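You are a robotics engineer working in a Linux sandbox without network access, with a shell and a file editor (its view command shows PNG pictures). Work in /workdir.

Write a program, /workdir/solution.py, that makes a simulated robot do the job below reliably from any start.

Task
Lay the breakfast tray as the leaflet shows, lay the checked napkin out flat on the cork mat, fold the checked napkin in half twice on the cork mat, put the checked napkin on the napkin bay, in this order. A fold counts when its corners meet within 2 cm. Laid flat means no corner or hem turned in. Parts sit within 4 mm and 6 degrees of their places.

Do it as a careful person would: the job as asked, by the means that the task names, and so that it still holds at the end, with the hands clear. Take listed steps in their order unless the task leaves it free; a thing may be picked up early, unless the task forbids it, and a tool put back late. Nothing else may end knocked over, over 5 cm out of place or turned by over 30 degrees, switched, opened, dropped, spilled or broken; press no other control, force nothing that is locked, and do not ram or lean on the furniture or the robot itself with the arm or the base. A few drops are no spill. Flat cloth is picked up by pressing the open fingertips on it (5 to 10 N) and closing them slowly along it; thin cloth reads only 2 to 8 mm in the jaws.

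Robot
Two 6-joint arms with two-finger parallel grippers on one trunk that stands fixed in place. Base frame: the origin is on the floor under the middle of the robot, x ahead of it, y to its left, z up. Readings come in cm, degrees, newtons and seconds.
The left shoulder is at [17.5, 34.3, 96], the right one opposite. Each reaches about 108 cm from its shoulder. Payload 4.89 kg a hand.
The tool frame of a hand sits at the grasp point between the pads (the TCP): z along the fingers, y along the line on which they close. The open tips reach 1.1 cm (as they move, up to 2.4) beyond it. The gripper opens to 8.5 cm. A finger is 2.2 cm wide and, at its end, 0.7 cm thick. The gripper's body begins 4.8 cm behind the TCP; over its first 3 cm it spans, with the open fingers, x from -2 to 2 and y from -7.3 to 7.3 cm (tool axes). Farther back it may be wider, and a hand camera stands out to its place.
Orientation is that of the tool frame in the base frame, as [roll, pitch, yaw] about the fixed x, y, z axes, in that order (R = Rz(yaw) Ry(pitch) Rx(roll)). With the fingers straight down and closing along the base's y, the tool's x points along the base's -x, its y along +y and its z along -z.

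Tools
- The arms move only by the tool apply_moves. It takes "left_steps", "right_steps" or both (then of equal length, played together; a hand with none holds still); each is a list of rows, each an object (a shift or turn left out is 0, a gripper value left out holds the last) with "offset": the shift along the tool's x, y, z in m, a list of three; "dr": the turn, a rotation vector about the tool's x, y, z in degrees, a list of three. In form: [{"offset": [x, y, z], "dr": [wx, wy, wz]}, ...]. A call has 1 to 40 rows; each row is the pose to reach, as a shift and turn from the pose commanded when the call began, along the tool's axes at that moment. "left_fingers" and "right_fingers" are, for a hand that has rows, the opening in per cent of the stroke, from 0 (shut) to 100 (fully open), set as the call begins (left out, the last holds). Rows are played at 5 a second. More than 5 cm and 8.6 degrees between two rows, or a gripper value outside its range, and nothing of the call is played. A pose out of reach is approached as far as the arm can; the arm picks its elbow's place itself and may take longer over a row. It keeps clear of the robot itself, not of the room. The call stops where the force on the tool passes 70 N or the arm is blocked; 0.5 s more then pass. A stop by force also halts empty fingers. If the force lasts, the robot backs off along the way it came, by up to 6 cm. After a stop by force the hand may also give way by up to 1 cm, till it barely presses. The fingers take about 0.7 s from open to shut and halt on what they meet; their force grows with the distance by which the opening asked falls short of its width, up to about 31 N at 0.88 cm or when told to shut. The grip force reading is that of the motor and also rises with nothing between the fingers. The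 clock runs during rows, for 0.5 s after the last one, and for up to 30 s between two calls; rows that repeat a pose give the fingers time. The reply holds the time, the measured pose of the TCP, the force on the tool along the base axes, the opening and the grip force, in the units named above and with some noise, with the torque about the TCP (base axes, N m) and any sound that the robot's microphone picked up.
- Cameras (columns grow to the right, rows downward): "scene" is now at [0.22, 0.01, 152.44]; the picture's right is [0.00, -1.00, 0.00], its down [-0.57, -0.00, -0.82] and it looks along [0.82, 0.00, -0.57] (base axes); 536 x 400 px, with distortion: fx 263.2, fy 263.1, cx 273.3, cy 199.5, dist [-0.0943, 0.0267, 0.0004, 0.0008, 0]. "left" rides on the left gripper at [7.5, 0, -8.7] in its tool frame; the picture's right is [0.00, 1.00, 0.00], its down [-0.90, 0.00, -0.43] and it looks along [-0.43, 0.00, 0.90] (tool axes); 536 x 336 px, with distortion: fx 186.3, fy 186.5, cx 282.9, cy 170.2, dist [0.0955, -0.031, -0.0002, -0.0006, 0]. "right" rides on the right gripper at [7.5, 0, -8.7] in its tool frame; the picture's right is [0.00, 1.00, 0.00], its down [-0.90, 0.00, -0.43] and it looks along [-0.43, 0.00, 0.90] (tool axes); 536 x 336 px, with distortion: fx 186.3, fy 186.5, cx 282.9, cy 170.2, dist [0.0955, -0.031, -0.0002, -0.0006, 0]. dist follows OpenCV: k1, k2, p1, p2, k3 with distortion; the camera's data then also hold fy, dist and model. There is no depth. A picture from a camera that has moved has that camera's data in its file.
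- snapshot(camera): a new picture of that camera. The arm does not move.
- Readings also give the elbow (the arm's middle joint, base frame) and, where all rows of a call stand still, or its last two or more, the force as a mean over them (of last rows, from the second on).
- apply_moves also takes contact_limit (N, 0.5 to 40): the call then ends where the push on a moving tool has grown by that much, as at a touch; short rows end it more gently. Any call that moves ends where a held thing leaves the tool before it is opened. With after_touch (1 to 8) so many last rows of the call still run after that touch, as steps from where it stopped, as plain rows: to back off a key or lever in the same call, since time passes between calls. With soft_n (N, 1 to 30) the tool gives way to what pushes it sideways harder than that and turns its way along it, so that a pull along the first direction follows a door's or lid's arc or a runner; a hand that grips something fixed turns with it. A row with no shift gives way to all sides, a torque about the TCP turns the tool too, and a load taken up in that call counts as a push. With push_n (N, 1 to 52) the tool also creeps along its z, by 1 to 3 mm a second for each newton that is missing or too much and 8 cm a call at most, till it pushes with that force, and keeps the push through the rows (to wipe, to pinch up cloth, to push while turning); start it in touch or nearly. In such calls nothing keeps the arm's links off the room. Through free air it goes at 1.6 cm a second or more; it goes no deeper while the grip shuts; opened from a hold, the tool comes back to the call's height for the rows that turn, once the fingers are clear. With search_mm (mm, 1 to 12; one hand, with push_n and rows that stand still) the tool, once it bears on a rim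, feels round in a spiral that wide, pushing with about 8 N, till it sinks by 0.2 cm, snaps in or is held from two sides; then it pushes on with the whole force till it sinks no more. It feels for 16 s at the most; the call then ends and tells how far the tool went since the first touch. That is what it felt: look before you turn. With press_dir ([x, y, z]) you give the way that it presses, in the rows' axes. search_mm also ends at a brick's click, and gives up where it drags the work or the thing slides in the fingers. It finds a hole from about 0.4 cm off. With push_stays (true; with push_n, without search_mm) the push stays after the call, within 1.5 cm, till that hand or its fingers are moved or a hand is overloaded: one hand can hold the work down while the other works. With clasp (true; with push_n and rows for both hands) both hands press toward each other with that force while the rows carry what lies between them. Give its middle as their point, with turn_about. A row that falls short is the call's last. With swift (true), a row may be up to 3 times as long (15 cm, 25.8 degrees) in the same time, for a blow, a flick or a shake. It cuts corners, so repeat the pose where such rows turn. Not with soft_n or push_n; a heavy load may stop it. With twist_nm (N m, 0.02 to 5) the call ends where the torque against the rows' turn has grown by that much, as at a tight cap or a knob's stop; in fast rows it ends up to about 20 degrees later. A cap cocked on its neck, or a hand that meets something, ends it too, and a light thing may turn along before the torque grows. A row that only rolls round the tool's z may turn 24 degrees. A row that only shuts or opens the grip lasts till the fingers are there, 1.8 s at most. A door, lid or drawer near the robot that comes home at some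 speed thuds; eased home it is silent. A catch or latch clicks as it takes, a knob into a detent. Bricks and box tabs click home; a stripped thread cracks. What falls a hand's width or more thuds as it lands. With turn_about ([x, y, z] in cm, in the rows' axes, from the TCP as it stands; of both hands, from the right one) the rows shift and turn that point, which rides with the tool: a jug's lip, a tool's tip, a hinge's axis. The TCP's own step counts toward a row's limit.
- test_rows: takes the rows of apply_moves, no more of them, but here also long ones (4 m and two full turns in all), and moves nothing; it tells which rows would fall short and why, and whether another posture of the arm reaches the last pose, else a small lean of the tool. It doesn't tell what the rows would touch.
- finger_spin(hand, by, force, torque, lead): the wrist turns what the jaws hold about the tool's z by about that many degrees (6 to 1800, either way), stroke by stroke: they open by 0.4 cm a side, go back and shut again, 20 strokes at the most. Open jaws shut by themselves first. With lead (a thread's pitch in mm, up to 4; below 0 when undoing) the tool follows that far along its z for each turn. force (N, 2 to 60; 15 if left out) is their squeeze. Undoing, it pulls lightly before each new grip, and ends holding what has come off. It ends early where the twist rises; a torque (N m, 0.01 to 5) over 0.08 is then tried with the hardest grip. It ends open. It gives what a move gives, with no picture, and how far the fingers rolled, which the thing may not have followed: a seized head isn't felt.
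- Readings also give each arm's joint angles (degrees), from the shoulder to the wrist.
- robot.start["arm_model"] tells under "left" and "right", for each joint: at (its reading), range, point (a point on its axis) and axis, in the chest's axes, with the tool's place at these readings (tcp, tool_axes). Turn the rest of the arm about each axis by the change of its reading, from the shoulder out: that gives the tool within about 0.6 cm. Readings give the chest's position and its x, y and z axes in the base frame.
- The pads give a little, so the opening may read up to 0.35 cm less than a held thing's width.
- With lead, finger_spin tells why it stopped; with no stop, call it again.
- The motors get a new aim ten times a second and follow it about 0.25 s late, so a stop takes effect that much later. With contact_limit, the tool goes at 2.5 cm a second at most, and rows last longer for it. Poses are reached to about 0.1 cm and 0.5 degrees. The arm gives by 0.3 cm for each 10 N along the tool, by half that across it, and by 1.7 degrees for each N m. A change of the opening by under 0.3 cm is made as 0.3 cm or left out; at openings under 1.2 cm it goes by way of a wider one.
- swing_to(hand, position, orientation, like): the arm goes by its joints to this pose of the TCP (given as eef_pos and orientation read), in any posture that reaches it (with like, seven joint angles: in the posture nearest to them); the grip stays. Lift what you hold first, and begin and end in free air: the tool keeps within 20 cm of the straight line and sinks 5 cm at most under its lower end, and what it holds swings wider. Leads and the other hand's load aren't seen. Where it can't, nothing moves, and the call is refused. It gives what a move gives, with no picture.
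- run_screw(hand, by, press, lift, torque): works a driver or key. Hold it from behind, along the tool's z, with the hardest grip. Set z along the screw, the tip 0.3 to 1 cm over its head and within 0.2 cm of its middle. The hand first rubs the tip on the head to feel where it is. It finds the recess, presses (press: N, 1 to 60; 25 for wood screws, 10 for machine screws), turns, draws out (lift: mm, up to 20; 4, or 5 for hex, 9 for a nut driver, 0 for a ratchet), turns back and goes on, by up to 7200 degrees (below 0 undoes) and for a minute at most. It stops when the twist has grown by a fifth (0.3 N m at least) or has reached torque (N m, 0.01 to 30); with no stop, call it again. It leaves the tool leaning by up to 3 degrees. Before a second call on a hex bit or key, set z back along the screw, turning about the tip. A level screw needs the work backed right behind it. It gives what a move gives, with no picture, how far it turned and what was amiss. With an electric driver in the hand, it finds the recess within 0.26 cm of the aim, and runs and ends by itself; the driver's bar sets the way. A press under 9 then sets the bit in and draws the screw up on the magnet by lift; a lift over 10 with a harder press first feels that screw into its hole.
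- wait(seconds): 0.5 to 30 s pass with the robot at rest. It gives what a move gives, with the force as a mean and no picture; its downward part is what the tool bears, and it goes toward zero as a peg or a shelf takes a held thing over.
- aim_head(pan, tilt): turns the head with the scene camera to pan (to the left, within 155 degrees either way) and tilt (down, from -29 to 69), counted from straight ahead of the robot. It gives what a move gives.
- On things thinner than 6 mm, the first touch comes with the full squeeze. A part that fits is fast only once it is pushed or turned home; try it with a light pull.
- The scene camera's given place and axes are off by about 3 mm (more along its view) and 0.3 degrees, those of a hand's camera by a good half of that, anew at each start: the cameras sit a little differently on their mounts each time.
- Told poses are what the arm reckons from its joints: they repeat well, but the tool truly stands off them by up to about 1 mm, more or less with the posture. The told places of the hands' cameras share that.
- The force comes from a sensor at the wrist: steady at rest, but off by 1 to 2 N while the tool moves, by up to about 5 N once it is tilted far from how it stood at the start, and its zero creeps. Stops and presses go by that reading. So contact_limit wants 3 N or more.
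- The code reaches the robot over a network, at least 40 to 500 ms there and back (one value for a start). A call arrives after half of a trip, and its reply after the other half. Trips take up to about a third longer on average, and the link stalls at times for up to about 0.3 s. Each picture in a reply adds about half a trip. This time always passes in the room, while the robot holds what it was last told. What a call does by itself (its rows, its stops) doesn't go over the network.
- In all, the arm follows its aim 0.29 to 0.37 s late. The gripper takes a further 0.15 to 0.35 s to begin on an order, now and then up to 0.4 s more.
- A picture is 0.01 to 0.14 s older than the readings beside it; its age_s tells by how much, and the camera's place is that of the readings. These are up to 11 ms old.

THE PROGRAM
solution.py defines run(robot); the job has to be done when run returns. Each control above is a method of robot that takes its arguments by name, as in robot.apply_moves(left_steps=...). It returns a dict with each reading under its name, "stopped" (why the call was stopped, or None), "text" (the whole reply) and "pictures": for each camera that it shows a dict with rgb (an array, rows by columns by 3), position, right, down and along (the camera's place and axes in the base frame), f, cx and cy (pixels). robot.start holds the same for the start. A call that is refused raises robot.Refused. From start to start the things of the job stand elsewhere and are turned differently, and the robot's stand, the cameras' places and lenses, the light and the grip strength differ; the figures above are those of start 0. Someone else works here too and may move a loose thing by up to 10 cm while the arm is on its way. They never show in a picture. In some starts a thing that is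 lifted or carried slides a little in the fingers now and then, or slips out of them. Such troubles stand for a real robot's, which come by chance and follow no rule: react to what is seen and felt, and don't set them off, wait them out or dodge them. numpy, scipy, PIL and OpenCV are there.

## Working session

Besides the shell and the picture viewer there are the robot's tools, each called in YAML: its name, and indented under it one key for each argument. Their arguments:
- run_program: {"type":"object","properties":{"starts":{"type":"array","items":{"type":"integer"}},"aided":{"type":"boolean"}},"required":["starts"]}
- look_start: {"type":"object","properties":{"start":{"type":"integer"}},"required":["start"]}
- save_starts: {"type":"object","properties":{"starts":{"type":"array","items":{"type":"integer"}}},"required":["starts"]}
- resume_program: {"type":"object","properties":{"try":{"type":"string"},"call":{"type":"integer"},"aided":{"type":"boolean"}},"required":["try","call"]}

Start 0 reads:
t: 0.0
left_eef_pos: [36.97, 64.04, 106.23]
left_orientation: [180.0, 0.0, 180.0]
left_ft_force: [0.0, 0.0, 0.0]
left_moment: [0.0, 0.0, 0.0]
left_finger_gap: 8.52
left_grip_force: 0.0
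left_joint angles: [-56.1, -18.1, 0.0, 116.8, 98.8, 90.0, -56.1]
left_elbow: [-0.8, 30.7, 136.4]
right_eef_pos: [55.13, -22.58, 101.71]
right_orientation: [-180.0, 0.0, -180.0]
right_ft_force: [0.0, 0.0, 0.0]
right_moment: [0.0, 0.0, 0.0]
right_finger_gap: 8.52
right_grip_force: 0.1
right_joint angles: [6.9, 5.3, 0.0, 103.2, 108.4, 90.0, 6.8]
right_elbow: [9.81, -40.81, 138.28]
chest position: [-0.0, -0.0, 96.01]
chest axes: [[1.0, 0.0, 0.0], [0.0, 1.0, 0.0], [0.0, 0.0, 1.0]]
head pan, tilt: [0.0, 34.7]
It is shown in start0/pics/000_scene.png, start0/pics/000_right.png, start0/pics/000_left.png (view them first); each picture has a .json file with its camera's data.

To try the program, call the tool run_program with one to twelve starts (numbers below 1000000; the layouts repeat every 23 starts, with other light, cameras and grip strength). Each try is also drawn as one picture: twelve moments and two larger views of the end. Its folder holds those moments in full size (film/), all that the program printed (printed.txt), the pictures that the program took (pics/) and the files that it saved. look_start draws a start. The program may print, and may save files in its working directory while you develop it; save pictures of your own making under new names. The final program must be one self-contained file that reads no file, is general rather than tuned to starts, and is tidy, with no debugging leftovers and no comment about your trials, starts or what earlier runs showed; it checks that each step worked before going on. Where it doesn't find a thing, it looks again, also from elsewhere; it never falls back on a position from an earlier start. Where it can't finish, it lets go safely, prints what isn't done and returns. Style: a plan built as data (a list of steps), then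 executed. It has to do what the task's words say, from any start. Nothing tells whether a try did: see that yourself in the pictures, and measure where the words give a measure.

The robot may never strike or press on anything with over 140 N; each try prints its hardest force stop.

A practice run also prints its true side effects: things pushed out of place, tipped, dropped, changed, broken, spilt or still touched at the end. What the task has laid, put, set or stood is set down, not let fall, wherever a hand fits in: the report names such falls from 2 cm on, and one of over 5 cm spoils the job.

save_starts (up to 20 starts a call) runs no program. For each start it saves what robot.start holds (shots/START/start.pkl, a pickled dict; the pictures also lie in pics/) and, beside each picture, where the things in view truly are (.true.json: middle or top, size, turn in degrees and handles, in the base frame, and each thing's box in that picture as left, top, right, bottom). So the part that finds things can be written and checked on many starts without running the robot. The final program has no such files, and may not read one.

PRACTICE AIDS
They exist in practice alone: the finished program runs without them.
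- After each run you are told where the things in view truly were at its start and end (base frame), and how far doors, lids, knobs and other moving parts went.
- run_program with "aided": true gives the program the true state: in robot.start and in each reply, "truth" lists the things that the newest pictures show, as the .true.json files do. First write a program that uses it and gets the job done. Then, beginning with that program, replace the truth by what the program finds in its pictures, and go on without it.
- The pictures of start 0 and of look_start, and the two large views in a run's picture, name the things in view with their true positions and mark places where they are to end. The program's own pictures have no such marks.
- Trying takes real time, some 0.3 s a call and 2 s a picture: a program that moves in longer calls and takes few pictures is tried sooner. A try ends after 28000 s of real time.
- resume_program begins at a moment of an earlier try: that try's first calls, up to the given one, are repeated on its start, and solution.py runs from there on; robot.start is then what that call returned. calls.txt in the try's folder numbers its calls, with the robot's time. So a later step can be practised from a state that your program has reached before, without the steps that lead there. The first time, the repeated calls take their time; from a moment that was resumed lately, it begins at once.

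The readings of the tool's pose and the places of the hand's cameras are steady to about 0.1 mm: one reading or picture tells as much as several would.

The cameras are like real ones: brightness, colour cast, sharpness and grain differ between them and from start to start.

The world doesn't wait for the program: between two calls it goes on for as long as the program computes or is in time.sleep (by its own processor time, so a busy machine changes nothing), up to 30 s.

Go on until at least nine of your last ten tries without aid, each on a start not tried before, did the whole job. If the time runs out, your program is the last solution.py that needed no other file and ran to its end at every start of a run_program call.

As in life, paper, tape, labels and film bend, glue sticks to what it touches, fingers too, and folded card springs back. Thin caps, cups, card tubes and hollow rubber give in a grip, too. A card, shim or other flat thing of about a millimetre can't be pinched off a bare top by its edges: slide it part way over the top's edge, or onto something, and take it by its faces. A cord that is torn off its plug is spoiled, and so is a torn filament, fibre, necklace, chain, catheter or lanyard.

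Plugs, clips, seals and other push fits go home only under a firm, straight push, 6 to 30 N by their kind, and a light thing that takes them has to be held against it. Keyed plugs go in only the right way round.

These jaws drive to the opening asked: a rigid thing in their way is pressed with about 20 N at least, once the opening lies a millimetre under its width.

```bash
cd /workdir; ls -laR . | head -50; cat start0/pics/*.json; nproc; free -g; python3 -c "import cv2, numpy, scipy; print(cv2.__version__, numpy.__version__, scipy.__version__)"
```

```text
.:
total 16
drwxr-xr-x  4 agent agent 4096 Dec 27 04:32 .
drwxr-xr-x 22 root  root  4096 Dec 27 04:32 ..
drwxr-xr-x  2 agent agent 4096 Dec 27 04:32 pics
drwxr-xr-x  3 agent agent 4096 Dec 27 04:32 start0

./pics:
total 8
drwxr-xr-x 2 agent agent 4096 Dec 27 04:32 .
drwxr-xr-x 4 agent agent 4096 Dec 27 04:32 ..

./start0:
total 12
drwxr-xr-x 3 agent agent 4096 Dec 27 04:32 .
drwxr-xr-x 4 agent agent 4096 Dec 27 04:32 ..
drwxr-xr-x 2 agent agent 4096 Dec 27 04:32 pics

./start0/pics:
total 740
drwxr-xr-x 2 agent agent   4096 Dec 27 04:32 .
drwxr-xr-x 3 agent agent   4096 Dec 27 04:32 ..
-rw-r--r-- 1 agent agent    273 Jan  1  1970 000_left.json
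-rw-r--r-- 1 agent agent 216274 Jan  1  1970 000_left.png
-rw-r--r-- 1 agent agent    273 Jan  1  1970 000_right.json
-rw-r--r-- 1 agent agent 223284 Jan  1  1970 000_right.png
-rw-r--r-- 1 agent agent    269 Jan  1  1970 000_scene.json
-rw-r--r-- 1 agent agent 292733 Jan  1  1970 000_scene.png
{"position": [29.43, 64.05, 114.95], "right": [-0.0004, 1.0, 0.0026], "down": [0.9028, -0.0007, 0.4301], "along": [0.4301, 0.0025, -0.9028], "f": 186.3, "cx": 282.9, "cy": 170.2, "fy": 186.5, "dist": [0.0955, -0.031, -0.0002, -0.0006, 0], "model": "radial", "age_s": 0.025}{"position": [47.58, -22.56, 110.42], "right": [-0.0015, 1.0, 0.0016], "down": [0.9027, 0.0007, 0.4303], "along": [0.4303, 0.0021, -0.9027], "f": 186.3, "cx": 282.9, "cy": 170.2, "fy": 186.5, "dist": [0.0955, -0.031, -0.0002, -0.0006, 0], "model": "radial", "age_s": 0.026}{"position": [0.22, 0.01, 152.44], "right": [0.0008, -1.0, 0.0], "down": [-0.5691, -0.0005, -0.8222], "along": [0.8222, 0.0007, -0.5691], "f": 263.2, "cx": 273.3, "cy": 199.5, "fy": 263.1, "dist": [-0.0943, 0.0267, 0.0004, 0.0008, 0], "model": "radial", "age_s": 0.033}2
               total        used        free      shared  buff/cache   available
Mem:               3           0           3           0           0           3
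Swap:              0           0           0
4.12.0 2.3.5 1.16.1
```

View /workdir/start0/pics/000_scene.png

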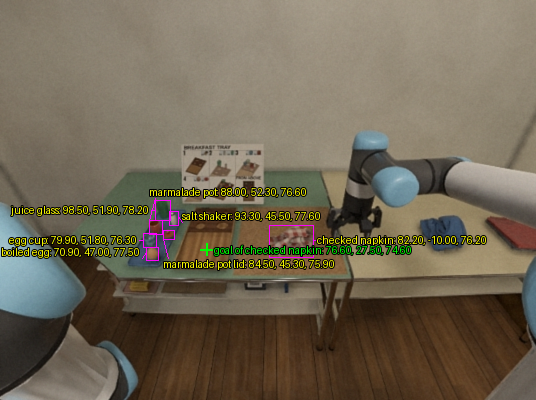

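View /workdir/start0/pics/000_right.png

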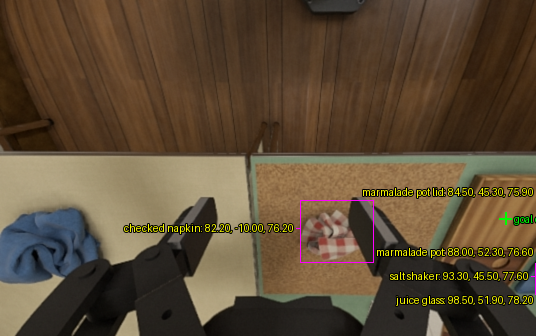

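View /workdir/start0/pics/000_left.png

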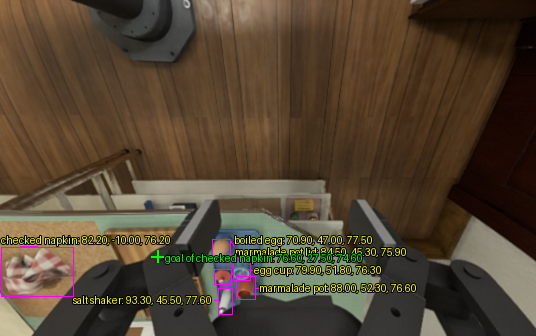

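save_starts:
  starts: [0,1,2,3,4,5,6,7,8,9,10,11,12,13,14,15,16,17,18,19]

```text
shots/0: start.pkl, pics/000_scene.true.json, pics/000_right.true.json, pics/000_left.true.json
shots/1: start.pkl, pics/000_scene.true.json, pics/000_right.true.json, pics/000_left.true.json
shots/2: start.pkl, pics/000_scene.true.json, pics/000_right.true.json, pics/000_left.true.json
shots/3: start.pkl, pics/000_scene.true.json, pics/000_right.true.json, pics/000_left.true.json
shots/4: start.pkl, pics/000_scene.true.json, pics/000_right.true.json, pics/000_left.true.json
shots/5: start.pkl, pics/000_scene.true.json, pics/000_right.true.json, pics/000_left.true.json
shots/6: start.pkl, pics/000_scene.true.json, pics/000_right.true.json, pics/000_left.true.json
shots/7: start.pkl, pics/000_scene.true.json, pics/000_right.true.json, pics/000_left.true.json
shots/8: start.pkl, pics/000_scene.true.json, pics/000_right.true.json, pics/000_left.true.json
shots/9: start.pkl, pics/000_scene.true.json, pics/000_right.true.json, pics/000_left.true.json
shots/10: start.pkl, pics/000_scene.true.json, pics/000_right.true.json, pics/000_left.true.json
shots/11: start.pkl, pics/000_scene.true.json, pics/000_right.true.json, pics/000_left.true.json
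shots/12: start.pkl, pics/000_scene.true.json, pics/000_right.true.json, pics/000_left.true.json
shots/13: start.pkl, pics/000_scene.true.json, pics/000_right.true.json, pics/000_left.true.json
shots/14: start.pkl, pics/000_scene.true.json, pics/000_right.true.json, pics/000_left.true.json
shots/15: start.pkl, pics/000_scene.true.json, pics/000_right.true.json, pics/000_left.true.json
shots/16: start.pkl, pics/000_scene.true.json, pics/000_right.true.json, pics/000_left.true.json
shots/17: start.pkl, pics/000_scene.true.json, pics/000_right.true.json, pics/000_left.true.json
shots/18: start.pkl, pics/000_scene.true.json, pics/000_right.true.json, pics/000_left.true.json
shots/19: start.pkl, pics/000_scene.true.json, pics/000_right.true.json, pics/000_left.true.json
```

look_start:
  start: 1

```text
t: 0.0
left_eef_pos: [38.61, 62.3, 107.3]
left_orientation: [180.0, 0.0, -180.0]
left_ft_force: [0.0, 0.0, 0.0]
left_moment: [0.0, 0.0, 0.0]
left_finger_gap: 8.51
left_grip_force: 0.1
left_joint angles: [-52.3, -17.7, 0.0, 115.0, 97.3, 90.0, -52.3]
left_elbow: [-1.3, 31.37, 136.51]
right_eef_pos: [51.18, -22.88, 101.91]
right_orientation: [-180.0, 0.0, -180.0]
right_ft_force: [0.0, 0.0, 0.0]
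right_moment: [0.0, 0.0, 0.0]
right_finger_gap: 8.51
right_grip_force: 0.1
right_joint angles: [7.1, 0.0, 0.0, 108.5, 108.5, 90.0, 7.1]
right_elbow: [5.9, -41.3, 138.49]
chest position: [0.01, 0.0, 96.01]
chest axes: [[1.0, 0.0, 0.0], [0.0, 1.0, 0.0], [0.0, 0.0, 1.0]]
head pan, tilt: [-1.9, 41.7]
pictures: runs/002_start1/pics/000_scene.png, runs/002_start1/pics/000_right.png, runs/002_start1/pics/000_left.png
```

```bash
cd /workdir; ls shots/0 shots/0/pics; cat shots/0/pics/000_scene.true.json; echo; python3 -c "
import pickle
d=pickle.load(open('shots/0/start.pkl','rb'))
for k,v in d.items():
    if k=='pictures':
        for c,p in v.items():
            print(c,{a:(b if a!='rgb' else b.shape) for a,b in p.items()})
    else: print(k,':',v)
"
```

```text
shots/0:
pics
start.pkl

shots/0/pics:
000_left.json
000_left.png
000_left.true.json
000_right.json
000_right.png
000_right.true.json
000_scene.json
000_scene.png
000_scene.true.json
{"time_s": 0.0, "things": [{"name": "juice glass", "centre": [98.5, 51.9, 78.2], "size": [5.6, 5.5, 7.5], "yaw": -1.0, "tilt": 0, "foot_top_z": [74.4, 81.9], "box": [155, 200, 170, 220]}, {"name": "salt shaker", "centre": [93.3, 45.5, 77.6], "size": [3.0, 3.0, 6.5], "yaw": -1.0, "tilt": 0, "foot_top_z": [74.4, 80.9], "box": [169, 211, 178, 225]}, {"name": "marmalade pot", "centre": [88.0, 52.3, 76.6], "size": [4.8, 4.8, 4.4], "yaw": -1.0, "tilt": 0, "foot_top_z": [74.4, 78.8], "box": [149, 220, 162, 234]}, {"name": "egg cup", "centre": [79.9, 51.8, 76.3], "size": [4.7, 4.7, 3.8], "yaw": 94.0, "tilt": 0, "foot_top_z": [74.4, 78.2], "box": [143, 233, 156, 247]}, {"name": "marmalade pot lid", "centre": [84.5, 45.3, 75.9], "size": [4.9, 4.9, 2.9], "yaw": 177.0, "tilt": 3, "foot_top_z": [74.4, 77.5], "box": [163, 230, 174, 239]}, {"name": "boiled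 egg", "centre": [70.9, 47.0, 77.5], "size": [4.3, 4.3, 5.6], "yaw": -1.0, "tilt": 0, "foot_top_z": [74.7, 80.3], "box": [146, 247, 158, 260]}, {"name": "checked napkin", "centre": [82.2, -10.0, 76.2], "corners": [[82.6, 1.3, 74.9], [72.6, -2.9, 74.1], [78.9, -16.9, 74.8], [88.4, -14.8, 74.4]], "top_z": 80.0, "own_corners": [[75.4, -9.8, 74.1], [85.2, -18.0, 74.3], [80.0, -14.5, 78.3], [72.6, -2.9, 74.1]], "lies_open": 0.19, "box": [269, 225, 313, 257]}, {"name": "cork mat", "top": [85.0, -7.0, 74.0], "size": [43.0, 43.0], "yaw": -90.0}, {"name": "napkin bay", "top": [76.6, 27.5, 74.6], "size": [19.6, 19.6], "yaw": -90.0}]}
stopped : None
text : t: 0.0
left_eef_pos: [36.97, 64.04, 106.23]
left_orientation: [180.0, 0.0, 180.0]
left_ft_force: [0.0, 0.0, 0.0]
left_moment: [0.0, 0.0, 0.0]
left_finger_gap: 8.52
left_grip_force: 0.0
left_joint angles: [-56.1, -18.1, 0.0, 116.8, 98.8, 90.0, -56.1]
left_elbow: [-0.8, 30.7, 136.4]
right_eef_pos: [55.13, -22.58, 101.71]
right_orientation: [-180.0, 0.0, -180.0]
right_ft_force: [0.0, 0.0, 0.0]
right_moment: [0.0, 0.0, 0.0]
right_finger_gap: 8.52
right_grip_force: 0.1
right_joint angles: [6.9, 5.3, 0.0, 103.2, 108.4, 90.0, 6.8]
right_elbow: [9.81, -40.81, 138.28]
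chest position: [-0.0, -0.0, 96.01]
chest axes: [[1.0, 0.0, 0.0], [0.0, 1.0, 0.0], [0.0, 0.0, 1.0]]
head pan, tilt: [0.0, 34.7]
t : 0.0
left_eef_pos : [36.97, 64.04, 106.23]
left_orientation : [180.0, 0.0, 180.0]
left_ft_force : [0.0, 0.0, 0.0]
left_moment : [0.0, 0.0, 0.0]
left_finger_gap : 8.52
left_grip_force : 0.0
left_joint angles : [-56.1, -18.1, 0.0, 116.8, 98.8, 90.0, -56.1]
left_elbow : [-0.8, 30.7, 136.4]
right_eef_pos : [55.13, -22.58, 101.71]
right_orientation : [-180.0, 0.0, -180.0]
right_ft_force : [0.0, 0.0, 0.0]
right_moment : [0.0, 0.0, 0.0]
right_finger_gap : 8.52
right_grip_force : 0.1
right_joint angles : [6.9, 5.3, 0.0, 103.2, 108.4, 90.0, 6.8]
right_elbow : [9.81, -40.81, 138.28]
chest position : [-0.0, -0.0, 96.01]
chest axes : [[1.0, 0.0, 0.0], [0.0, 1.0, 0.0], [0.0, 0.0, 1.0]]
head pan, tilt : [0.0, 34.7]
scene {'position': array([2.2000e-01, 1.0000e-02, 1.5244e+02]), 'right': array([ 8.e-04, -1.e+00,  0.e+00]), 'down': array([-5.691e-01, -5.000e-04, -8.222e-01]), 'along': array([ 8.222e-01,  7.000e-04, -5.691e-01]), 'f': 263.2, 'cx': 273.3, 'cy': 199.5, 'fy': 263.1, 'dist': array([-0.0943,  0.0267,  0.0004,  0.0008,  0.    ]), 'model': 'radial', 'age_s': 0.033, 'rgb': (400, 536, 3)}
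right {'position': array([ 47.58, -22.56, 110.42]), 'right': array([-0.0015,  1.    ,  0.0016]), 'down': array([9.027e-01, 7.000e-04, 4.303e-01]), 'along': array([ 0.4303,  0.0021, -0.9027]), 'f': 186.3, 'cx': 282.9, 'cy': 170.2, 'fy': 186.5, 'dist': array([ 0.0955, -0.031 , -0.0002, -0.0006,  0.    ]), 'model': 'radial', 'age_s': 0.026, 'rgb': (336, 536, 3)}
left {'position': array([ 29.43,  64.05, 114.95]), 'right': array([-4.0e-04,  1.0e+00,  2.6e-03]), 'down': array([ 9.028e-01, -7.000e-04,  4.301e-01]), 'along': array([ 0.4301,  0.0025, -0.9028]), 'f': 186.3, 'cx': 282.9, 'cy': 170.2, 'fy': 186.5, 'dist': array([ 0.0955, -0.031 , -0.0002, -0.0006,  0.    ]), 'model': 'radial', 'age_s': 0.025, 'rgb': (336, 536, 3)}
arm_model : {'left': {'at': [-56.06, -18.05, 0.0, 116.81, 98.78, 90.01, -56.1], 'range': [[-170.0, 170.0], [-95.0, 112.0], [0.0, 0.0], [2.0, 164.0], [-66.0, 273.0], [-170.0, 170.0], [-175.0, 175.0]], 'point': [[6.0, 42.0, 0.0], [17.45, 34.3, 0.0], [17.45, 34.3, 0.0], [-0.77, 30.68, 40.41], [20.86, 62.83, 34.44], [31.4, 55.74, 34.44], [36.98, 64.04, 24.45]], 'axis': [[0.0, 0.0, -1.0], [-0.8297, 0.5583, 0.0], [0.0, 0.0, 0.0], [-0.8297, 0.5583, 0.0], [0.8297, -0.5583, 0.0], [0.5583, 0.8297, 0.0005], [-0.0002, -0.0005, 1.0]], 'slides': [False, False, False, False, False, False, False], 'tcp': [36.98, 64.04, 10.24], 'tool_axes': [[-1.0, 0.0006, -0.0002], [0.0006, 1.0, 0.0005], [0.0002, 0.0005, -1.0]]}, 'right': {'at': [6.87, 5.28, 0.0, 103.17, 108.45, 90.02, 6.84], 'range': [[-170.0, 170.0], [-95.0, 112.0], [0.0, 0.0], [2.0, 164.0], [-66.0, 273.0], [-170.0, 170.0], [-175.0, 175.0]], 'point': [[6.0, -42.0, 0.0], [4.35, -28.3, 0.0], [4.35, -28.3, 0.0], [9.8, -40.84, 42.32], [46.72, -36.39, 29.91], [45.2, -23.78, 29.91], [55.13, -22.59, 19.91]], 'axis': [[0.0, 0.0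, 1.0], [-0.1196, 0.9928, 0.0], [0.0, 0.0, 0.0], [-0.1196, 0.9928, 0.0], [0.1196, -0.9928, 0.0], [-0.9928, -0.1196, 0.0001], [-0.0001, -0.0004, -1.0]], 'slides': [False, False, False, False, False, False, False], 'tcp': [55.13, -22.59, 5.7], 'tool_axes': [[-1.0, -0.0005, 0.0001], [-0.0005, 1.0, -0.0004], [-0.0001, -0.0004, -1.0]]}}
```

```bash
cd /workdir; mkdir -p tmp; python3 -c "
import pickle,cv2,numpy as np
ims=[]
for s in range(20):
    d=pickle.load(open(f'shots/{s}/start.pkl','rb'))
    im=d['pictures']['scene']['rgb'][:,:,::-1].copy()
    cv2.putText(im,str(s),(5,25),0,0.8,(0,255,255),2)
    ims.append(im)
for k in range(0,20,6):
    g=ims[k:k+6]
    while len(g)<6:g.append(np.zeros_like(ims[0]))
    cv2.imwrite(f'tmp/sheet{k//6}.png',np.vstack([np.hstack(g[:3]),np.hstack(g[3:])]))
d=pickle.load(open(f'shots/0/start.pkl','rb'))
im=d['pictures']['scene']['rgb'][:,:,::-1]
cv2.imwrite('tmp/z.png',cv2.resize(im[130:300,110:370],None,fx=5,fy=5,interpolation=cv2.INTER_CUBIC))
"
```

```text
(no output)
```

View /workdir/tmp/z.png

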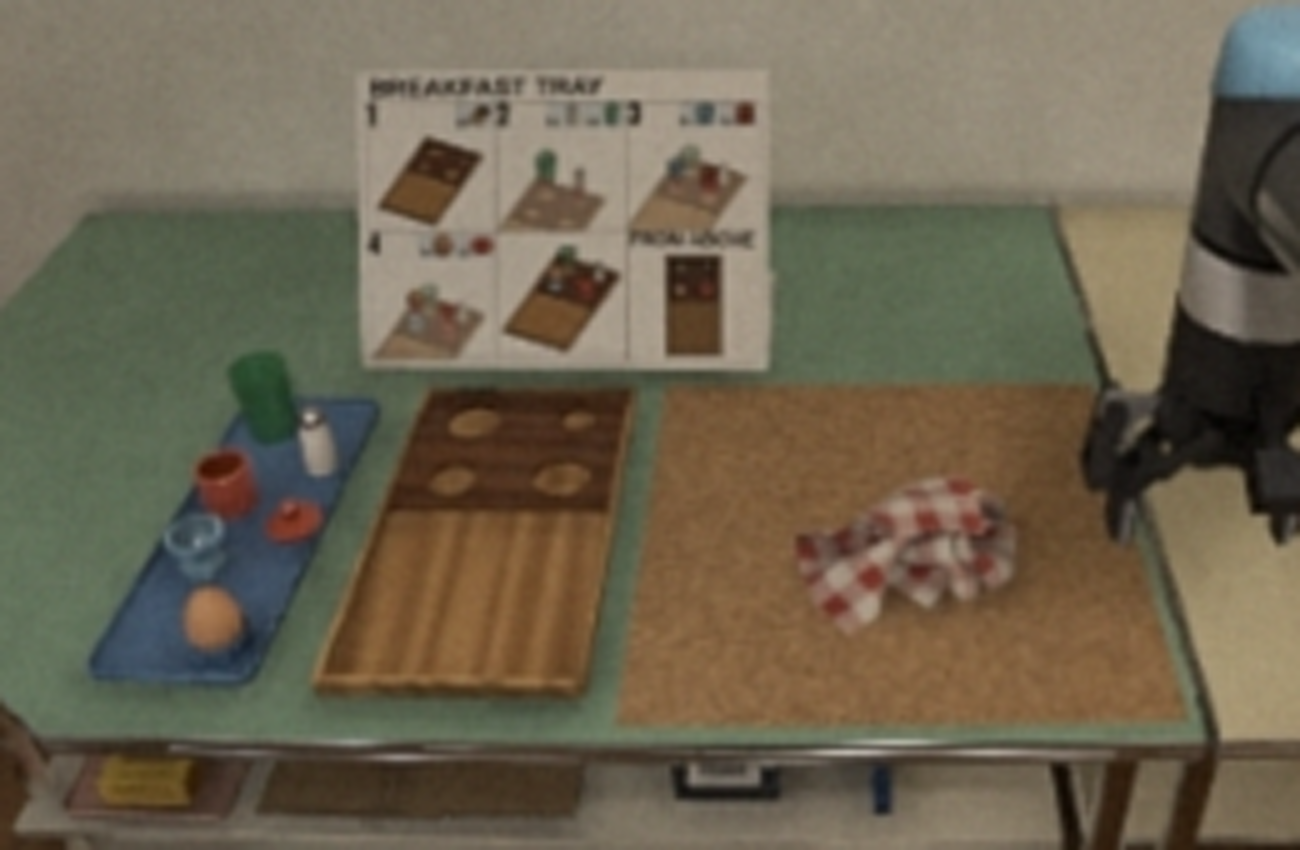

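View /workdir/tmp/sheet0.png

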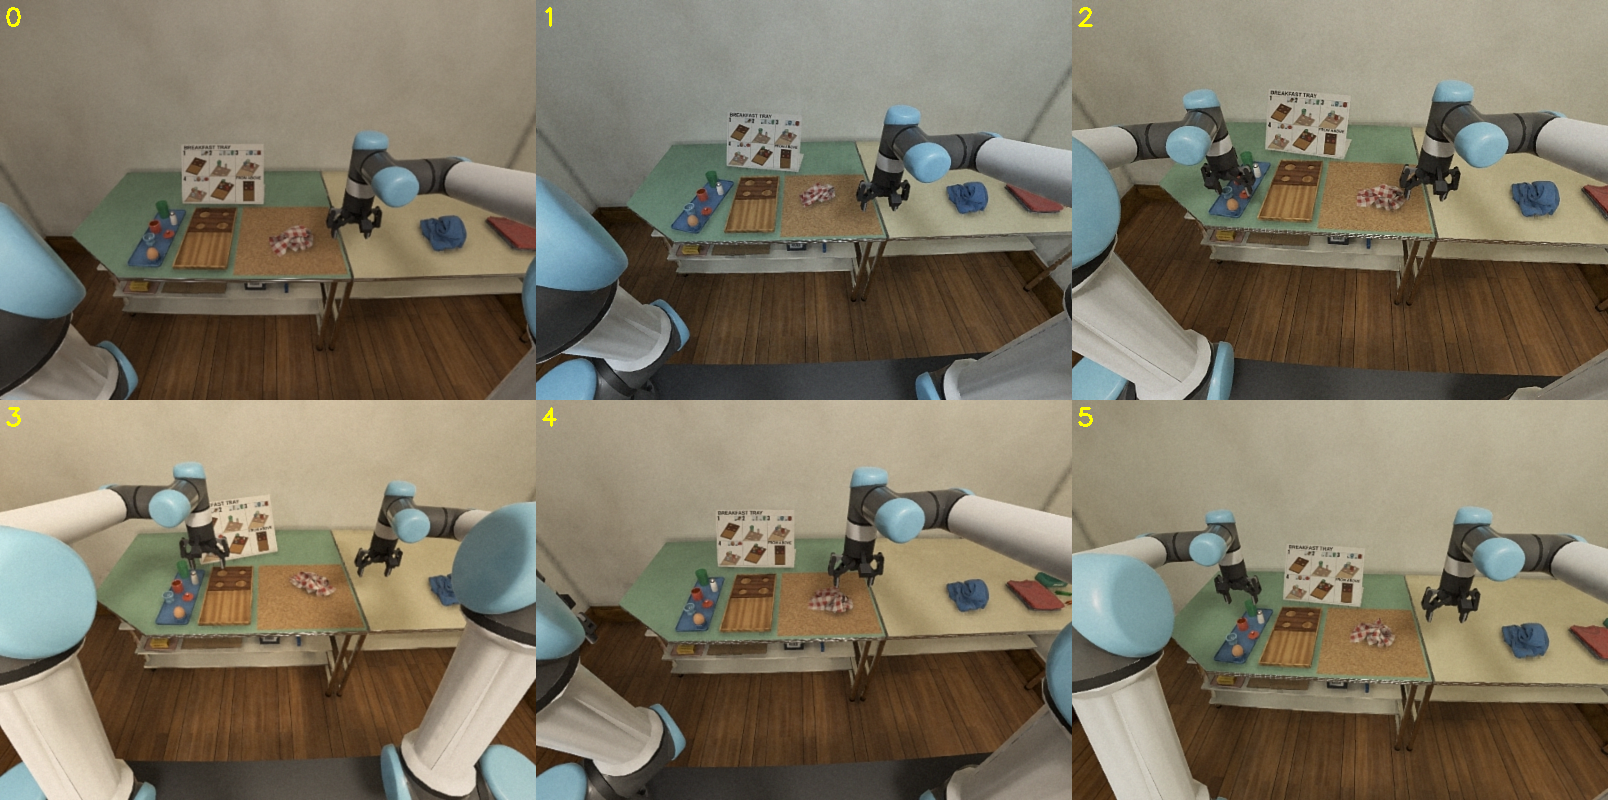

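save_starts:
  starts: [20,21,22,23,24,25,26,27,28,29,30,31,32,33,34,35,36,37,38,39]

```text
shots/20: start.pkl, pics/000_scene.true.json, pics/000_right.true.json, pics/000_left.true.json
shots/21: start.pkl, pics/000_scene.true.json, pics/000_right.true.json, pics/000_left.true.json
shots/22: start.pkl, pics/000_scene.true.json, pics/000_right.true.json, pics/000_left.true.json
shots/23: start.pkl, pics/000_scene.true.json, pics/000_right.true.json, pics/000_left.true.json
shots/24: start.pkl, pics/000_scene.true.json, pics/000_right.true.json, pics/000_left.true.json
shots/25: start.pkl, pics/000_scene.true.json, pics/000_right.true.json, pics/000_left.true.json
shots/26: start.pkl, pics/000_scene.true.json, pics/000_right.true.json, pics/000_left.true.json
shots/27: start.pkl, pics/000_scene.true.json, pics/000_right.true.json, pics/000_left.true.json
shots/28: start.pkl, pics/000_scene.true.json, pics/000_right.true.json, pics/000_left.true.json
shots/29: start.pkl, pics/000_scene.true.json, pics/000_right.true.json, pics/000_left.true.json
shots/30: start.pkl, pics/000_scene.true.json, pics/000_right.true.json, pics/000_left.true.json
shots/31: start.pkl, pics/000_scene.true.json, pics/000_right.true.json, pics/000_left.true.json
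shots/32: start.pkl, pics/000_scene.true.json, pics/000_right.true.json, pics/000_left.true.json
shots/33: start.pkl, pics/000_scene.true.json, pics/000_right.true.json, pics/000_left.true.json
shots/34: start.pkl, pics/000_scene.true.json, pics/000_right.true.json, pics/000_left.true.json
shots/35: start.pkl, pics/000_scene.true.json, pics/000_right.true.json, pics/000_left.true.json
shots/36: start.pkl, pics/000_scene.true.json, pics/000_right.true.json, pics/000_left.true.json
shots/37: start.pkl, pics/000_scene.true.json, pics/000_right.true.json, pics/000_left.true.json
shots/38: start.pkl, pics/000_scene.true.json, pics/000_right.true.json, pics/000_left.true.json
shots/39: start.pkl, pics/000_scene.true.json, pics/000_right.true.json, pics/000_left.true.json
```

```bash
cd /workdir; python3 -c "
import json,pickle
rows={}
for s in range(26):
    T={}
    for c in ['scene','left','right']:
        for t in json.load(open(f'shots/{s}/pics/000_{c}.true.json'))['things']: T[t['name']]=t
    for n,t in T.items(): rows.setdefault(n,[]).append((s,{k:v for k,v in t.items() if k not in('name','box')}))
for n,r in rows.items():
    print(n)
    if n in ('checked napkin',):
        for s,t in r: print('  ',s,t['centre'],t['own_corners'],t['lies_open'],t['top_z'])
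    elif 'centre' in r[0][1]:
        print('  ',r[0][1]['size'],' '.join(f\"{s}:{t['centre'][0]},{t['centre'][1]},{t['foot_top_z'][0]}\" for s,t in r))
    else:
        print('  ',r[0][1]['size'],' '.join(f\"{s}:{t['top']},{t['yaw']}\" for s,t in r))
"
```

```text
juice glass
   [5.6, 5.5, 7.5] 0:98.5,51.9,74.4 1:98.3,45.7,74.4 2:98.3,52.0,74.4 3:98.2,40.7,74.4 4:98.1,48.2,74.4 5:98.1,51.6,74.4 6:102.6,48.8,74.4 7:100.3,40.7,74.4 8:98.4,44.1,74.4 9:97.6,51.4,74.4 10:97.9,51.8,74.4 11:97.5,46.0,74.4 12:98.3,46.6,74.4 13:98.3,56.1,74.4 14:97.5,51.4,74.4 15:103.3,46.8,74.4 16:98.8,53.7,74.4 17:98.9,54.9,74.4 18:98.9,60.7,74.4 19:97.7,40.4,74.4 20:97.9,49.9,74.4 21:98.4,39.6,74.4 22:98.5,58.2,74.4 23:98.5,51.9,74.4 24:98.3,45.7,74.4 25:98.3,52.0,74.4
salt shaker
   [3.0, 3.0, 6.5] 0:93.3,45.5,74.4 1:91.9,40.6,74.4 2:92.7,46.0,74.4 3:93.0,34.4,74.4 4:93.2,41.6,74.4 5:92.7,45.4,74.4 6:98.3,41.8,74.4 7:94.3,35.2,74.4 8:93.2,37.8,74.4 9:91.2,46.2,74.4 10:92.7,45.5,74.4 11:92.5,39.5,74.4 12:93.0,40.4,74.4 13:93.4,49.5,74.4 14:92.1,45.2,74.4 15:97.7,40.8,74.4 16:93.5,47.5,74.4 17:94.3,48.1,74.4 18:94.2,54.0,74.4 19:92.0,34.5,74.4 20:93.1,43.3,74.4 21:93.4,33.1,74.4 22:94.0,51.3,74.4 23:93.3,45.5,74.4 24:91.9,40.6,74.4 25:92.7,46.0,74.4
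marmalade pot
   [4.8, 4.8, 4.4] 0:88.0,52.3,74.4 1:88.2,48.5,74.4 2:87.9,53.2,74.4 3:87.7,41.2,74.4 4:87.6,48.2,74.4 5:87.6,52.5,74.4 6:92.1,47.9,74.4 7:90.0,42.7,74.4 8:87.9,44.7,74.4 9:87.4,54.0,74.4 10:87.4,52.3,74.4 11:87.0,46.2,74.4 12:87.8,47.3,74.4 13:87.8,56.1,74.4 14:87.0,52.2,74.4 15:92.9,48.1,74.4 16:88.4,54.4,74.4 17:88.4,54.5,74.4 18:88.4,60.4,74.4 19:87.2,41.8,74.4 20:87.4,49.8,74.4 21:87.9,39.9,74.4 22:88.0,57.6,74.4 23:88.0,52.3,74.4 24:88.2,48.5,74.4 25:87.9,53.2,74.4
egg cup
   [4.7, 4.7, 3.8] 0:79.9,51.8,74.4 1:78.4,51.2,74.4 2:77.7,54.4,74.4 3:80.7,43.5,74.4 4:77.4,48.4,74.4 5:77.4,53.4,74.4 6:82.0,47.1,74.4 7:80.0,44.8,74.4 8:77.7,45.3,74.4 9:79.3,56.4,74.4 10:79.7,54.7,74.4 11:76.8,46.5,74.4 12:77.7,48.0,74.4 13:77.6,56.3,74.4 14:76.8,53.0,74.4 15:86.2,50.8,74.4 16:78.2,55.3,74.4 17:78.2,54.1,74.4 18:78.2,60.3,74.4 19:78.7,43.5,74.4 20:77.2,49.8,74.4 21:76.3,42.0,74.4 22:77.8,57.1,74.4 23:79.9,51.8,74.4 24:78.4,51.2,74.4 25:77.7,54.4,74.4
marmalade pot lid
   [4.9, 4.9, 2.9] 0:84.5,45.3,74.4 1:78.3,43.9,74.4 2:78.9,47.3,74.4 3:82.0,35.5,74.4 4:82.2,42.2,74.4 5:82.2,45.7,74.3 6:87.3,41.4,74.4 7:83.6,37.9,74.4 8:77.6,38.3,74.4 9:80.7,49.5,74.4 10:81.7,46.6,74.4 11:84.6,39.7,74.4 12:82.1,41.6,74.4 13:80.9,48.6,74.3 14:79.2,46.3,74.4 15:86.8,42.7,74.4 16:78.3,47.7,74.3 17:83.3,48.2,74.4 18:83.2,54.3,74.4 19:78.9,35.9,74.4 20:82.1,43.8,74.4 21:82.4,34.0,74.4 22:83.0,51.3,74.4 23:84.5,45.3,74.4 24:78.3,43.9,74.4 25:78.9,47.3,74.4
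boiled egg
   [4.3, 4.3, 5.6] 0:70.9,47.0,74.7 1:70.3,47.1,74.7 2:70.4,49.1,74.7 3:70.5,36.1,74.7 4:70.7,42.3,74.7 5:70.3,47.8,74.7 6:75.8,40.4,74.7 7:72.3,40.0,74.7 8:70.8,39.5,74.7 9:69.6,52.4,74.7 10:70.2,47.2,74.7 11:70.0,40.5,74.7 12:70.6,42.3,74.7 13:70.9,50.2,74.7 14:69.7,47.4,74.7 15:75.4,44.1,74.7 16:71.1,49.6,74.7 17:71.8,47.7,74.7 18:71.7,54.0,74.7 19:69.7,38.0,74.7 20:70.6,43.7,74.7 21:70.9,34.2,74.7 22:71.5,50.7,74.7 23:70.9,47.0,74.7 24:70.3,47.1,74.7 25:70.4,49.1,74.7
checked napkin
   0 [82.2, -10.0, 76.2] [[75.4, -9.8, 74.1], [85.2, -18.0, 74.3], [80.0, -14.5, 78.3], [72.6, -2.9, 74.1]] 0.19 80.0
   1 [89.4, -8.8, 75.8] [[84.2, -9.1, 74.1], [95.1, -15.8, 74.4], [87.2, -9.2, 78.3], [81.5, 0.1, 74.1]] 0.17 80.4
   2 [81.3, -11.5, 76.0] [[75.5, -8.2, 74.1], [80.9, -20.1, 74.2], [77.2, -13.6, 78.2], [76.3, 0.2, 74.1]] 0.2 79.6
   3 [89.6, -21.3, 76.0] [[84.6, -18.4, 74.1], [87.0, -31.7, 74.3], [88.9, -22.5, 81.1], [93.2, -10.5, 74.1]] 0.19 81.1
   4 [82.1, -15.5, 75.8] [[75.9, -15.2, 74.1], [84.4, -24.1, 74.2], [94.5, -18.2, 74.1], [78.9, -3.4, 74.1]] 0.26 80.7
   5 [86.0, -9.3, 76.0] [[79.9, -6.3, 74.1], [86.5, -18.1, 74.2], [86.1, -10.1, 80.0], [81.4, 2.1, 74.1]] 0.2 80.1
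   6 [87.2, -10.1, 75.9] [[80.8, -7.4, 74.1], [88.0, -18.9, 74.3], [84.6, -14.7, 78.1], [81.0, 1.2, 74.1]] 0.2 79.3
   7 [92.3, -18.9, 76.2] [[86.8, -18.8, 74.1], [96.8, -26.9, 74.4], [91.0, -24.7, 77.2], [86.3, -8.1, 74.1]] 0.18 81.0
   8 [91.2, -9.9, 76.0] [[84.8, -6.7, 74.1], [91.5, -18.5, 74.2], [102.7, -15.4, 74.1], [87.1, 2.2, 74.1]] 0.26 80.5
   9 [83.7, 0.1, 76.0] [[78.2, 2.0, 74.1], [83.0, -9.4, 74.3], [80.9, -2.1, 79.2], [81.6, 12.4, 74.1]] 0.18 81.3
   10 [81.5, -1.9, 76.1] [[76.6, 2.0, 74.1], [81.9, -10.4, 74.2], [79.0, -3.0, 79.6], [78.6, 9.5, 74.1]] 0.17 80.1
   11 [89.7, -10.0, 76.1] [[84.1, -10.3, 74.1], [93.7, -17.2, 74.3], [87.4, -14.0, 78.7], [81.4, -1.3, 74.1]] 0.17 80.2
   12 [85.2, -8.5, 76.1] [[79.6, -5.0, 74.1], [85.5, -16.5, 74.1], [85.2, -8.3, 79.8], [81.5, 2.7, 74.1]] 0.18 80.1
   13 [82.4, 3.3, 76.3] [[77.6, 3.1, 74.4], [86.3, -5.2, 74.3], [80.0, 0.6, 78.4], [76.8, 12.9, 74.1]] 0.16 80.6
   14 [80.5, -8.6, 75.9] [[73.4, -9.7, 74.1], [84.7, -15.5, 74.2], [92.5, -10.3, 74.1], [70.7, -0.6, 74.1]] 0.26 80.2
   15 [84.9, -15.3, 75.9] [[78.8, -13.3, 74.1], [86.0, -24.9, 74.3], [79.8, -18.8, 78.5], [82.1, -2.4, 74.1]] 0.19 80.8
   16 [87.3, -9.0, 76.0] [[81.8, -8.3, 74.1], [92.4, -15.2, 74.4], [85.8, -11.3, 77.8], [79.1, -0.2, 74.1]] 0.17 80.9
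   17 [81.4, -12.1, 76.0] [[75.5, -11.5, 74.1], [86.2, -18.6, 74.1], [77.9, -12.5, 79.0], [72.6, -4.4, 74.1]] 0.17 80.9
   18 [82.7, 4.1, 75.8] [[78.1, 8.1, 74.3], [84.1, -4.2, 74.3], [79.5, 1.4, 78.1], [77.2, 15.2, 74.1]] 0.19 79.4
   19 [82.1, -14.7, 75.9] [[76.4, -14.1, 74.1], [86.2, -22.4, 74.2], [79.3, -19.0, 76.4], [74.5, -4.8, 74.2]] 0.17 79.9
   20 [90.1, -8.4, 76.0] [[84.8, -6.1, 74.1], [89.3, -18.0, 74.3], [89.4, -2.3, 76.9], [89.7, 4.5, 74.1]] 0.2 80.3
   21 [83.0, -19.9, 76.0] [[77.8, -16.4, 74.1], [83.7, -28.6, 74.3], [79.5, -22.9, 78.0], [79.0, -9.0, 74.1]] 0.17 79.8
   22 [83.1, 4.0, 76.0] [[77.6, 4.3, 74.1], [88.3, -3.8, 74.4], [82.1, -2.2, 78.1], [74.8, 13.9, 74.1]] 0.18 79.9
   23 [82.2, -10.0, 76.2] [[75.4, -9.8, 74.1], [85.2, -18.0, 74.3], [80.0, -14.5, 78.3], [72.6, -2.9, 74.1]] 0.19 80.0
   24 [89.4, -8.8, 75.8] [[84.2, -9.1, 74.1], [95.1, -15.8, 74.4], [87.2, -9.2, 78.3], [81.5, 0.1, 74.1]] 0.17 80.4
   25 [81.3, -11.5, 76.0] [[75.5, -8.2, 74.1], [80.9, -20.1, 74.2], [77.2, -13.6, 78.2], [76.3, 0.2, 74.1]] 0.2 79.6
cork mat
   [43.0, 43.0] 0:[85.0, -7.0, 74.0],-90.0 1:[85.0, -12.0, 74.0],-90.0 2:[85.0, -7.0, 74.0],-90.0 3:[85.0, -17.0, 74.0],-90.0 4:[85.0, -12.0, 74.0],-90.0 5:[85.0, -7.0, 74.0],-90.0 7:[85.0, -17.0, 74.0],-90.0 8:[85.0, -12.0, 74.0],-90.0 9:[85.0, -7.0, 74.0],-90.0 10:[85.0, -7.0, 74.0],-90.0 11:[85.0, -12.0, 74.0],-90.0 12:[85.0, -12.0, 74.0],-90.0 13:[85.0, -2.0, 74.0],-90.0 14:[85.0, -7.0, 74.0],-90.0 15:[90.0, -12.0, 74.0],-90.0 16:[85.0, -7.0, 74.0],-90.0 17:[85.0, -7.0, 74.0],-90.0 19:[85.0, -17.0, 74.0],-90.0 20:[85.0, -7.0, 74.0],-90.0 21:[85.0, -17.0, 74.0],-90.0 22:[85.0, -2.0, 74.0],-90.0 24:[85.0, -12.0, 74.0],-90.0 25:[85.0, -7.0, 74.0],-90.0
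napkin bay
   [19.6, 19.6] 0:[76.6, 27.5, 74.6],-90.0 1:[76.6, 22.5, 74.6],-90.0 2:[76.6, 27.5, 74.6],-90.0 3:[76.6, 17.5, 74.6],-90.0 4:[76.6, 22.5, 74.6],-90.0 5:[76.6, 27.5, 74.6],-90.0 6:[81.6, 22.5, 74.6],-90.0 7:[76.6, 17.5, 74.6],-90.0 8:[76.6, 22.5, 74.6],-90.0 9:[76.6, 27.5, 74.6],-90.0 10:[76.6, 27.5, 74.6],-90.0 11:[76.6, 22.5, 74.6],-90.0 12:[76.6, 22.5, 74.6],-90.0 13:[76.6, 32.5, 74.6],-90.0 14:[76.6, 27.5, 74.6],-90.0 15:[81.6, 22.5, 74.6],-90.0 16:[76.6, 27.5, 74.6],-90.0 17:[76.6, 27.5, 74.6],-90.0 18:[76.6, 37.5, 74.6],-90.0 19:[76.6, 17.5, 74.6],-90.0 20:[76.6, 27.5, 74.6],-90.0 21:[76.6, 17.5, 74.6],-90.0 22:[76.6, 32.5, 74.6],-90.0 23:[76.6, 27.5, 74.6],-90.0 24:[76.6, 22.5, 74.6],-90.0 25:[76.6, 27.5, 74.6],-90.0
crockery tray
   [14.0, 36.0, 2.0] 2:84.6,50.8,74.0 3:84.6,38.6,74.0 5:84.4,49.9,74.0 9:83.9,52.1,74.0 13:84.9,53.4,74.0 14:83.9,49.6,74.0 16:85.2,51.9,74.0 18:85.5,57.6,74.0 19:84.0,39.4,74.0 20:84.5,47.1,74.0 25:84.6,50.8,74.0
breakfast tray
   [21.0, 38.0, 1.8] 2:85.0,27.5,74.0 3:85.0,17.5,74.0 5:85.0,27.5,74.0 9:85.0,27.5,74.0 13:85.0,32.5,74.0 14:85.0,27.5,74.0 16:85.0,27.5,74.0 19:85.0,17.5,74.0 20:85.0,27.5,74.0 25:85.0,27.5,74.0
```

```bash
mkdir -p /workdir/dev && cd /workdir/dev && cat > base.py <<'EOF'
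import numpy as np
import cv2
from scipy.spatial.transform import Rotation as Rot

HANDS = ("left", "right")
DOWN = np.diag([-1.0, 1.0, -1.0])


def rot(axis, deg):
    return Rot.from_euler(axis, deg, degrees=True).as_matrix()


def tool(yaw=0.0, pitch=0.0, roll=0.0):
    """Fingers down, leaned forward by pitch and to the left by roll, then turned by yaw."""
    return rot("z", yaw) @ rot("y", -pitch) @ rot("x", roll) @ DOWN


class Picture:
    def __init__(self, d):
        self.rgb = np.asarray(d["rgb"])
        self.pos = np.array(d["position"], float)
        u, _, vt = np.linalg.svd(np.array([d["right"], d["down"], d["along"]], float))
        self.R = u @ vt
        self.K = np.array([[d["f"], 0, d["cx"]], [0, d.get("fy", d["f"]), d["cy"]], [0, 0, 1.0]])
        self.dist = np.array(d.get("dist", np.zeros(5)), float)

    def project(self, pts):
        c = (np.asarray(pts, float) - self.pos) @ self.R.T
        z = np.maximum(c[..., 2], 1e-3)
        x, y = c[..., 0] / z, c[..., 1] / z
        r2 = x * x + y * y
        k1, k2, p1, p2, k3 = self.dist
        g = 1 + r2 * (k1 + r2 * (k2 + r2 * k3))
        u = x * g + 2 * p1 * x * y + p2 * (r2 + 2 * x * x)
        v = y * g + p1 * (r2 + 2 * y * y) + 2 * p2 * x * y
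        px = np.stack([u * self.K[0, 0] + self.K[0, 2], v * self.K[1, 1] + self.K[1, 2]], -1)
        px[r2 > 3.2] = -1e3
        return px

    def rays(self, px):
        px = np.asarray(px, float)
        n = cv2.undistortPointsIter(px.reshape(-1, 1, 2), self.K, self.dist, None, None,
                                    (cv2.TERM_CRITERIA_COUNT, 20, 0)).reshape(-1, 2)
        d = np.c_[n, np.ones(len(n))] @ self.R
        return (d / np.linalg.norm(d, axis=1, keepdims=True)).reshape(px.shape[:-1] + (3,))

    def on_plane(self, px, z):
        d = self.rays(px)
        return self.pos + d * ((z - self.pos[2]) / d[..., 2])[..., None]


class Body:
    def __init__(self, robot):
        self.robot = robot
        self.last = robot.start
        self.aim = {h: self.pose(h) for h in HANDS}

    def pose(self, h):
        return (np.array(self.last[h + "_eef_pos"], float),
                Rot.from_euler("xyz", self.last[h + "_orientation"], degrees=True).as_matrix())

    def gap(self, h):
        return self.last[h + "_finger_gap"]

    def force(self, h):
        return np.array(self.last[h + "_ft_force"], float)

    def call(self, name, **kw):
        self.last = getattr(self.robot, name)(**kw)
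        return self.last

    def snap(self, cam):
        return Picture(self.call("snapshot", camera=cam)["pictures"][cam])

    def play(self, paths, fingers=None, **kw):
        n = max(len(p) for p in paths.values())
        for i in range(0, n, 40):
            args = dict(kw)
            ends = {}
            for h, path in paths.items():
                path = (list(path) + [path[-1]] * n)[:n][i:i + 40]
                p0, r0 = self.aim[h]
                args[h + "_steps"] = [{"offset": (r0.T @ (p - p0) / 100).tolist(),
                                       "dr": Rot.from_matrix(r0.T @ r).as_rotvec(degrees=True).tolist()} for p, r in path]
                ends[h] = path[-1]
                if fingers and h in fingers and i == 0:
                    args[h + "_fingers"] = float(np.clip(fingers[h] / 8.5 * 100, 0, 100))
            self.call("apply_moves", **args)
            for h in paths:
                off = np.linalg.norm(self.pose(h)[0] - ends[h][0])
                self.aim[h] = self.pose(h) if (self.last["stopped"] or off > 1.0 or "push_n" in kw) else ends[h]
            if self.last["stopped"]:
                break
        return self.last

    def line(self, a, b, step=4.5, turn=8.0, n=None):
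        rv = Rot.from_matrix(a[1].T @ b[1]).as_rotvec()
        n = n or self.count(a, b, step, turn)
        return [(a[0] + (b[0] - a[0]) * k / n, a[1] @ Rot.from_rotvec(rv * k / n).as_matrix()) for k in range(1, n + 1)]

    def count(self, a, b, step, turn):
        ang = np.degrees(Rot.from_matrix(a[1].T @ b[1]).magnitude())
        return max(1, int(np.ceil(max(np.linalg.norm(b[0] - a[0]) / step, ang / turn))))

    def go(self, fingers=None, step=4.5, turn=8.0, hold=0, opts=None, **targets):
        ways = {h: [(np.array(p, float), r) for p, r in (t if isinstance(t, list) else [t])] for h, t in targets.items()}
        legs = max(len(w) for w in ways.values())
        at = {h: self.aim[h] for h in ways}
        paths = {h: [] for h in ways}
        for k in range(legs):
            to = {h: w[min(k, len(w) - 1)] for h, w in ways.items()}
            n = max(self.count(at[h], to[h], step, turn) for h in ways)
            for h in ways:
                paths[h] += self.line(at[h], to[h], n=n)
            at = to
        for h in ways:
            paths[h] += [at[h]] * hold
        return self.play(paths, fingers, **(opts or {}))
EOF
cat > mk.sh <<'EOF'
#!/bin/bash
cd /workdir/dev
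cat "$@" > /workdir/solution.py
python3 -m py_compile /workdir/solution.py
EOF
chmod +x mk.sh
cat > e1.py <<'EOF'

import time, pickle
def run(robot):
    b = Body(robot)
    t=time.time()
    r=b.go(left=([80,45,100],tool(0,0)), right=([80,-10,100],tool(0,0)))
    print(r['text'], list(r.keys()), list(r.get('pictures',{}).keys()), time.time()-t)
    b.snap('left'); b.snap('right'); b.snap('scene'); print(time.time()-t)
    b.go(left=([85,48,92],tool(0,-25)), right=([78,-10,92],tool(0,-25)))
    b.snap('left'); b.snap('right')
    b.go(left=([88,27,92],tool(0,-25)))
    b.snap('left')
    b.go(left=([97,22,90],tool(0,30)))
    print(b.last['text'])
    b.snap('left')
    b.go(left=([100,22,84],tool(0,40)))
    print(b.last['text'])
    b.snap('left')
    b.go(left=([70,22,100],tool(0,0)))
    b.go(left=([68,48,84],tool(0,30)))
    b.snap('left')
    print(b.last['text'], b.last.get('truth'))
    print(time.time()-t)
EOF
./mk.sh base.py e1.py
```

```text
(no output)
```

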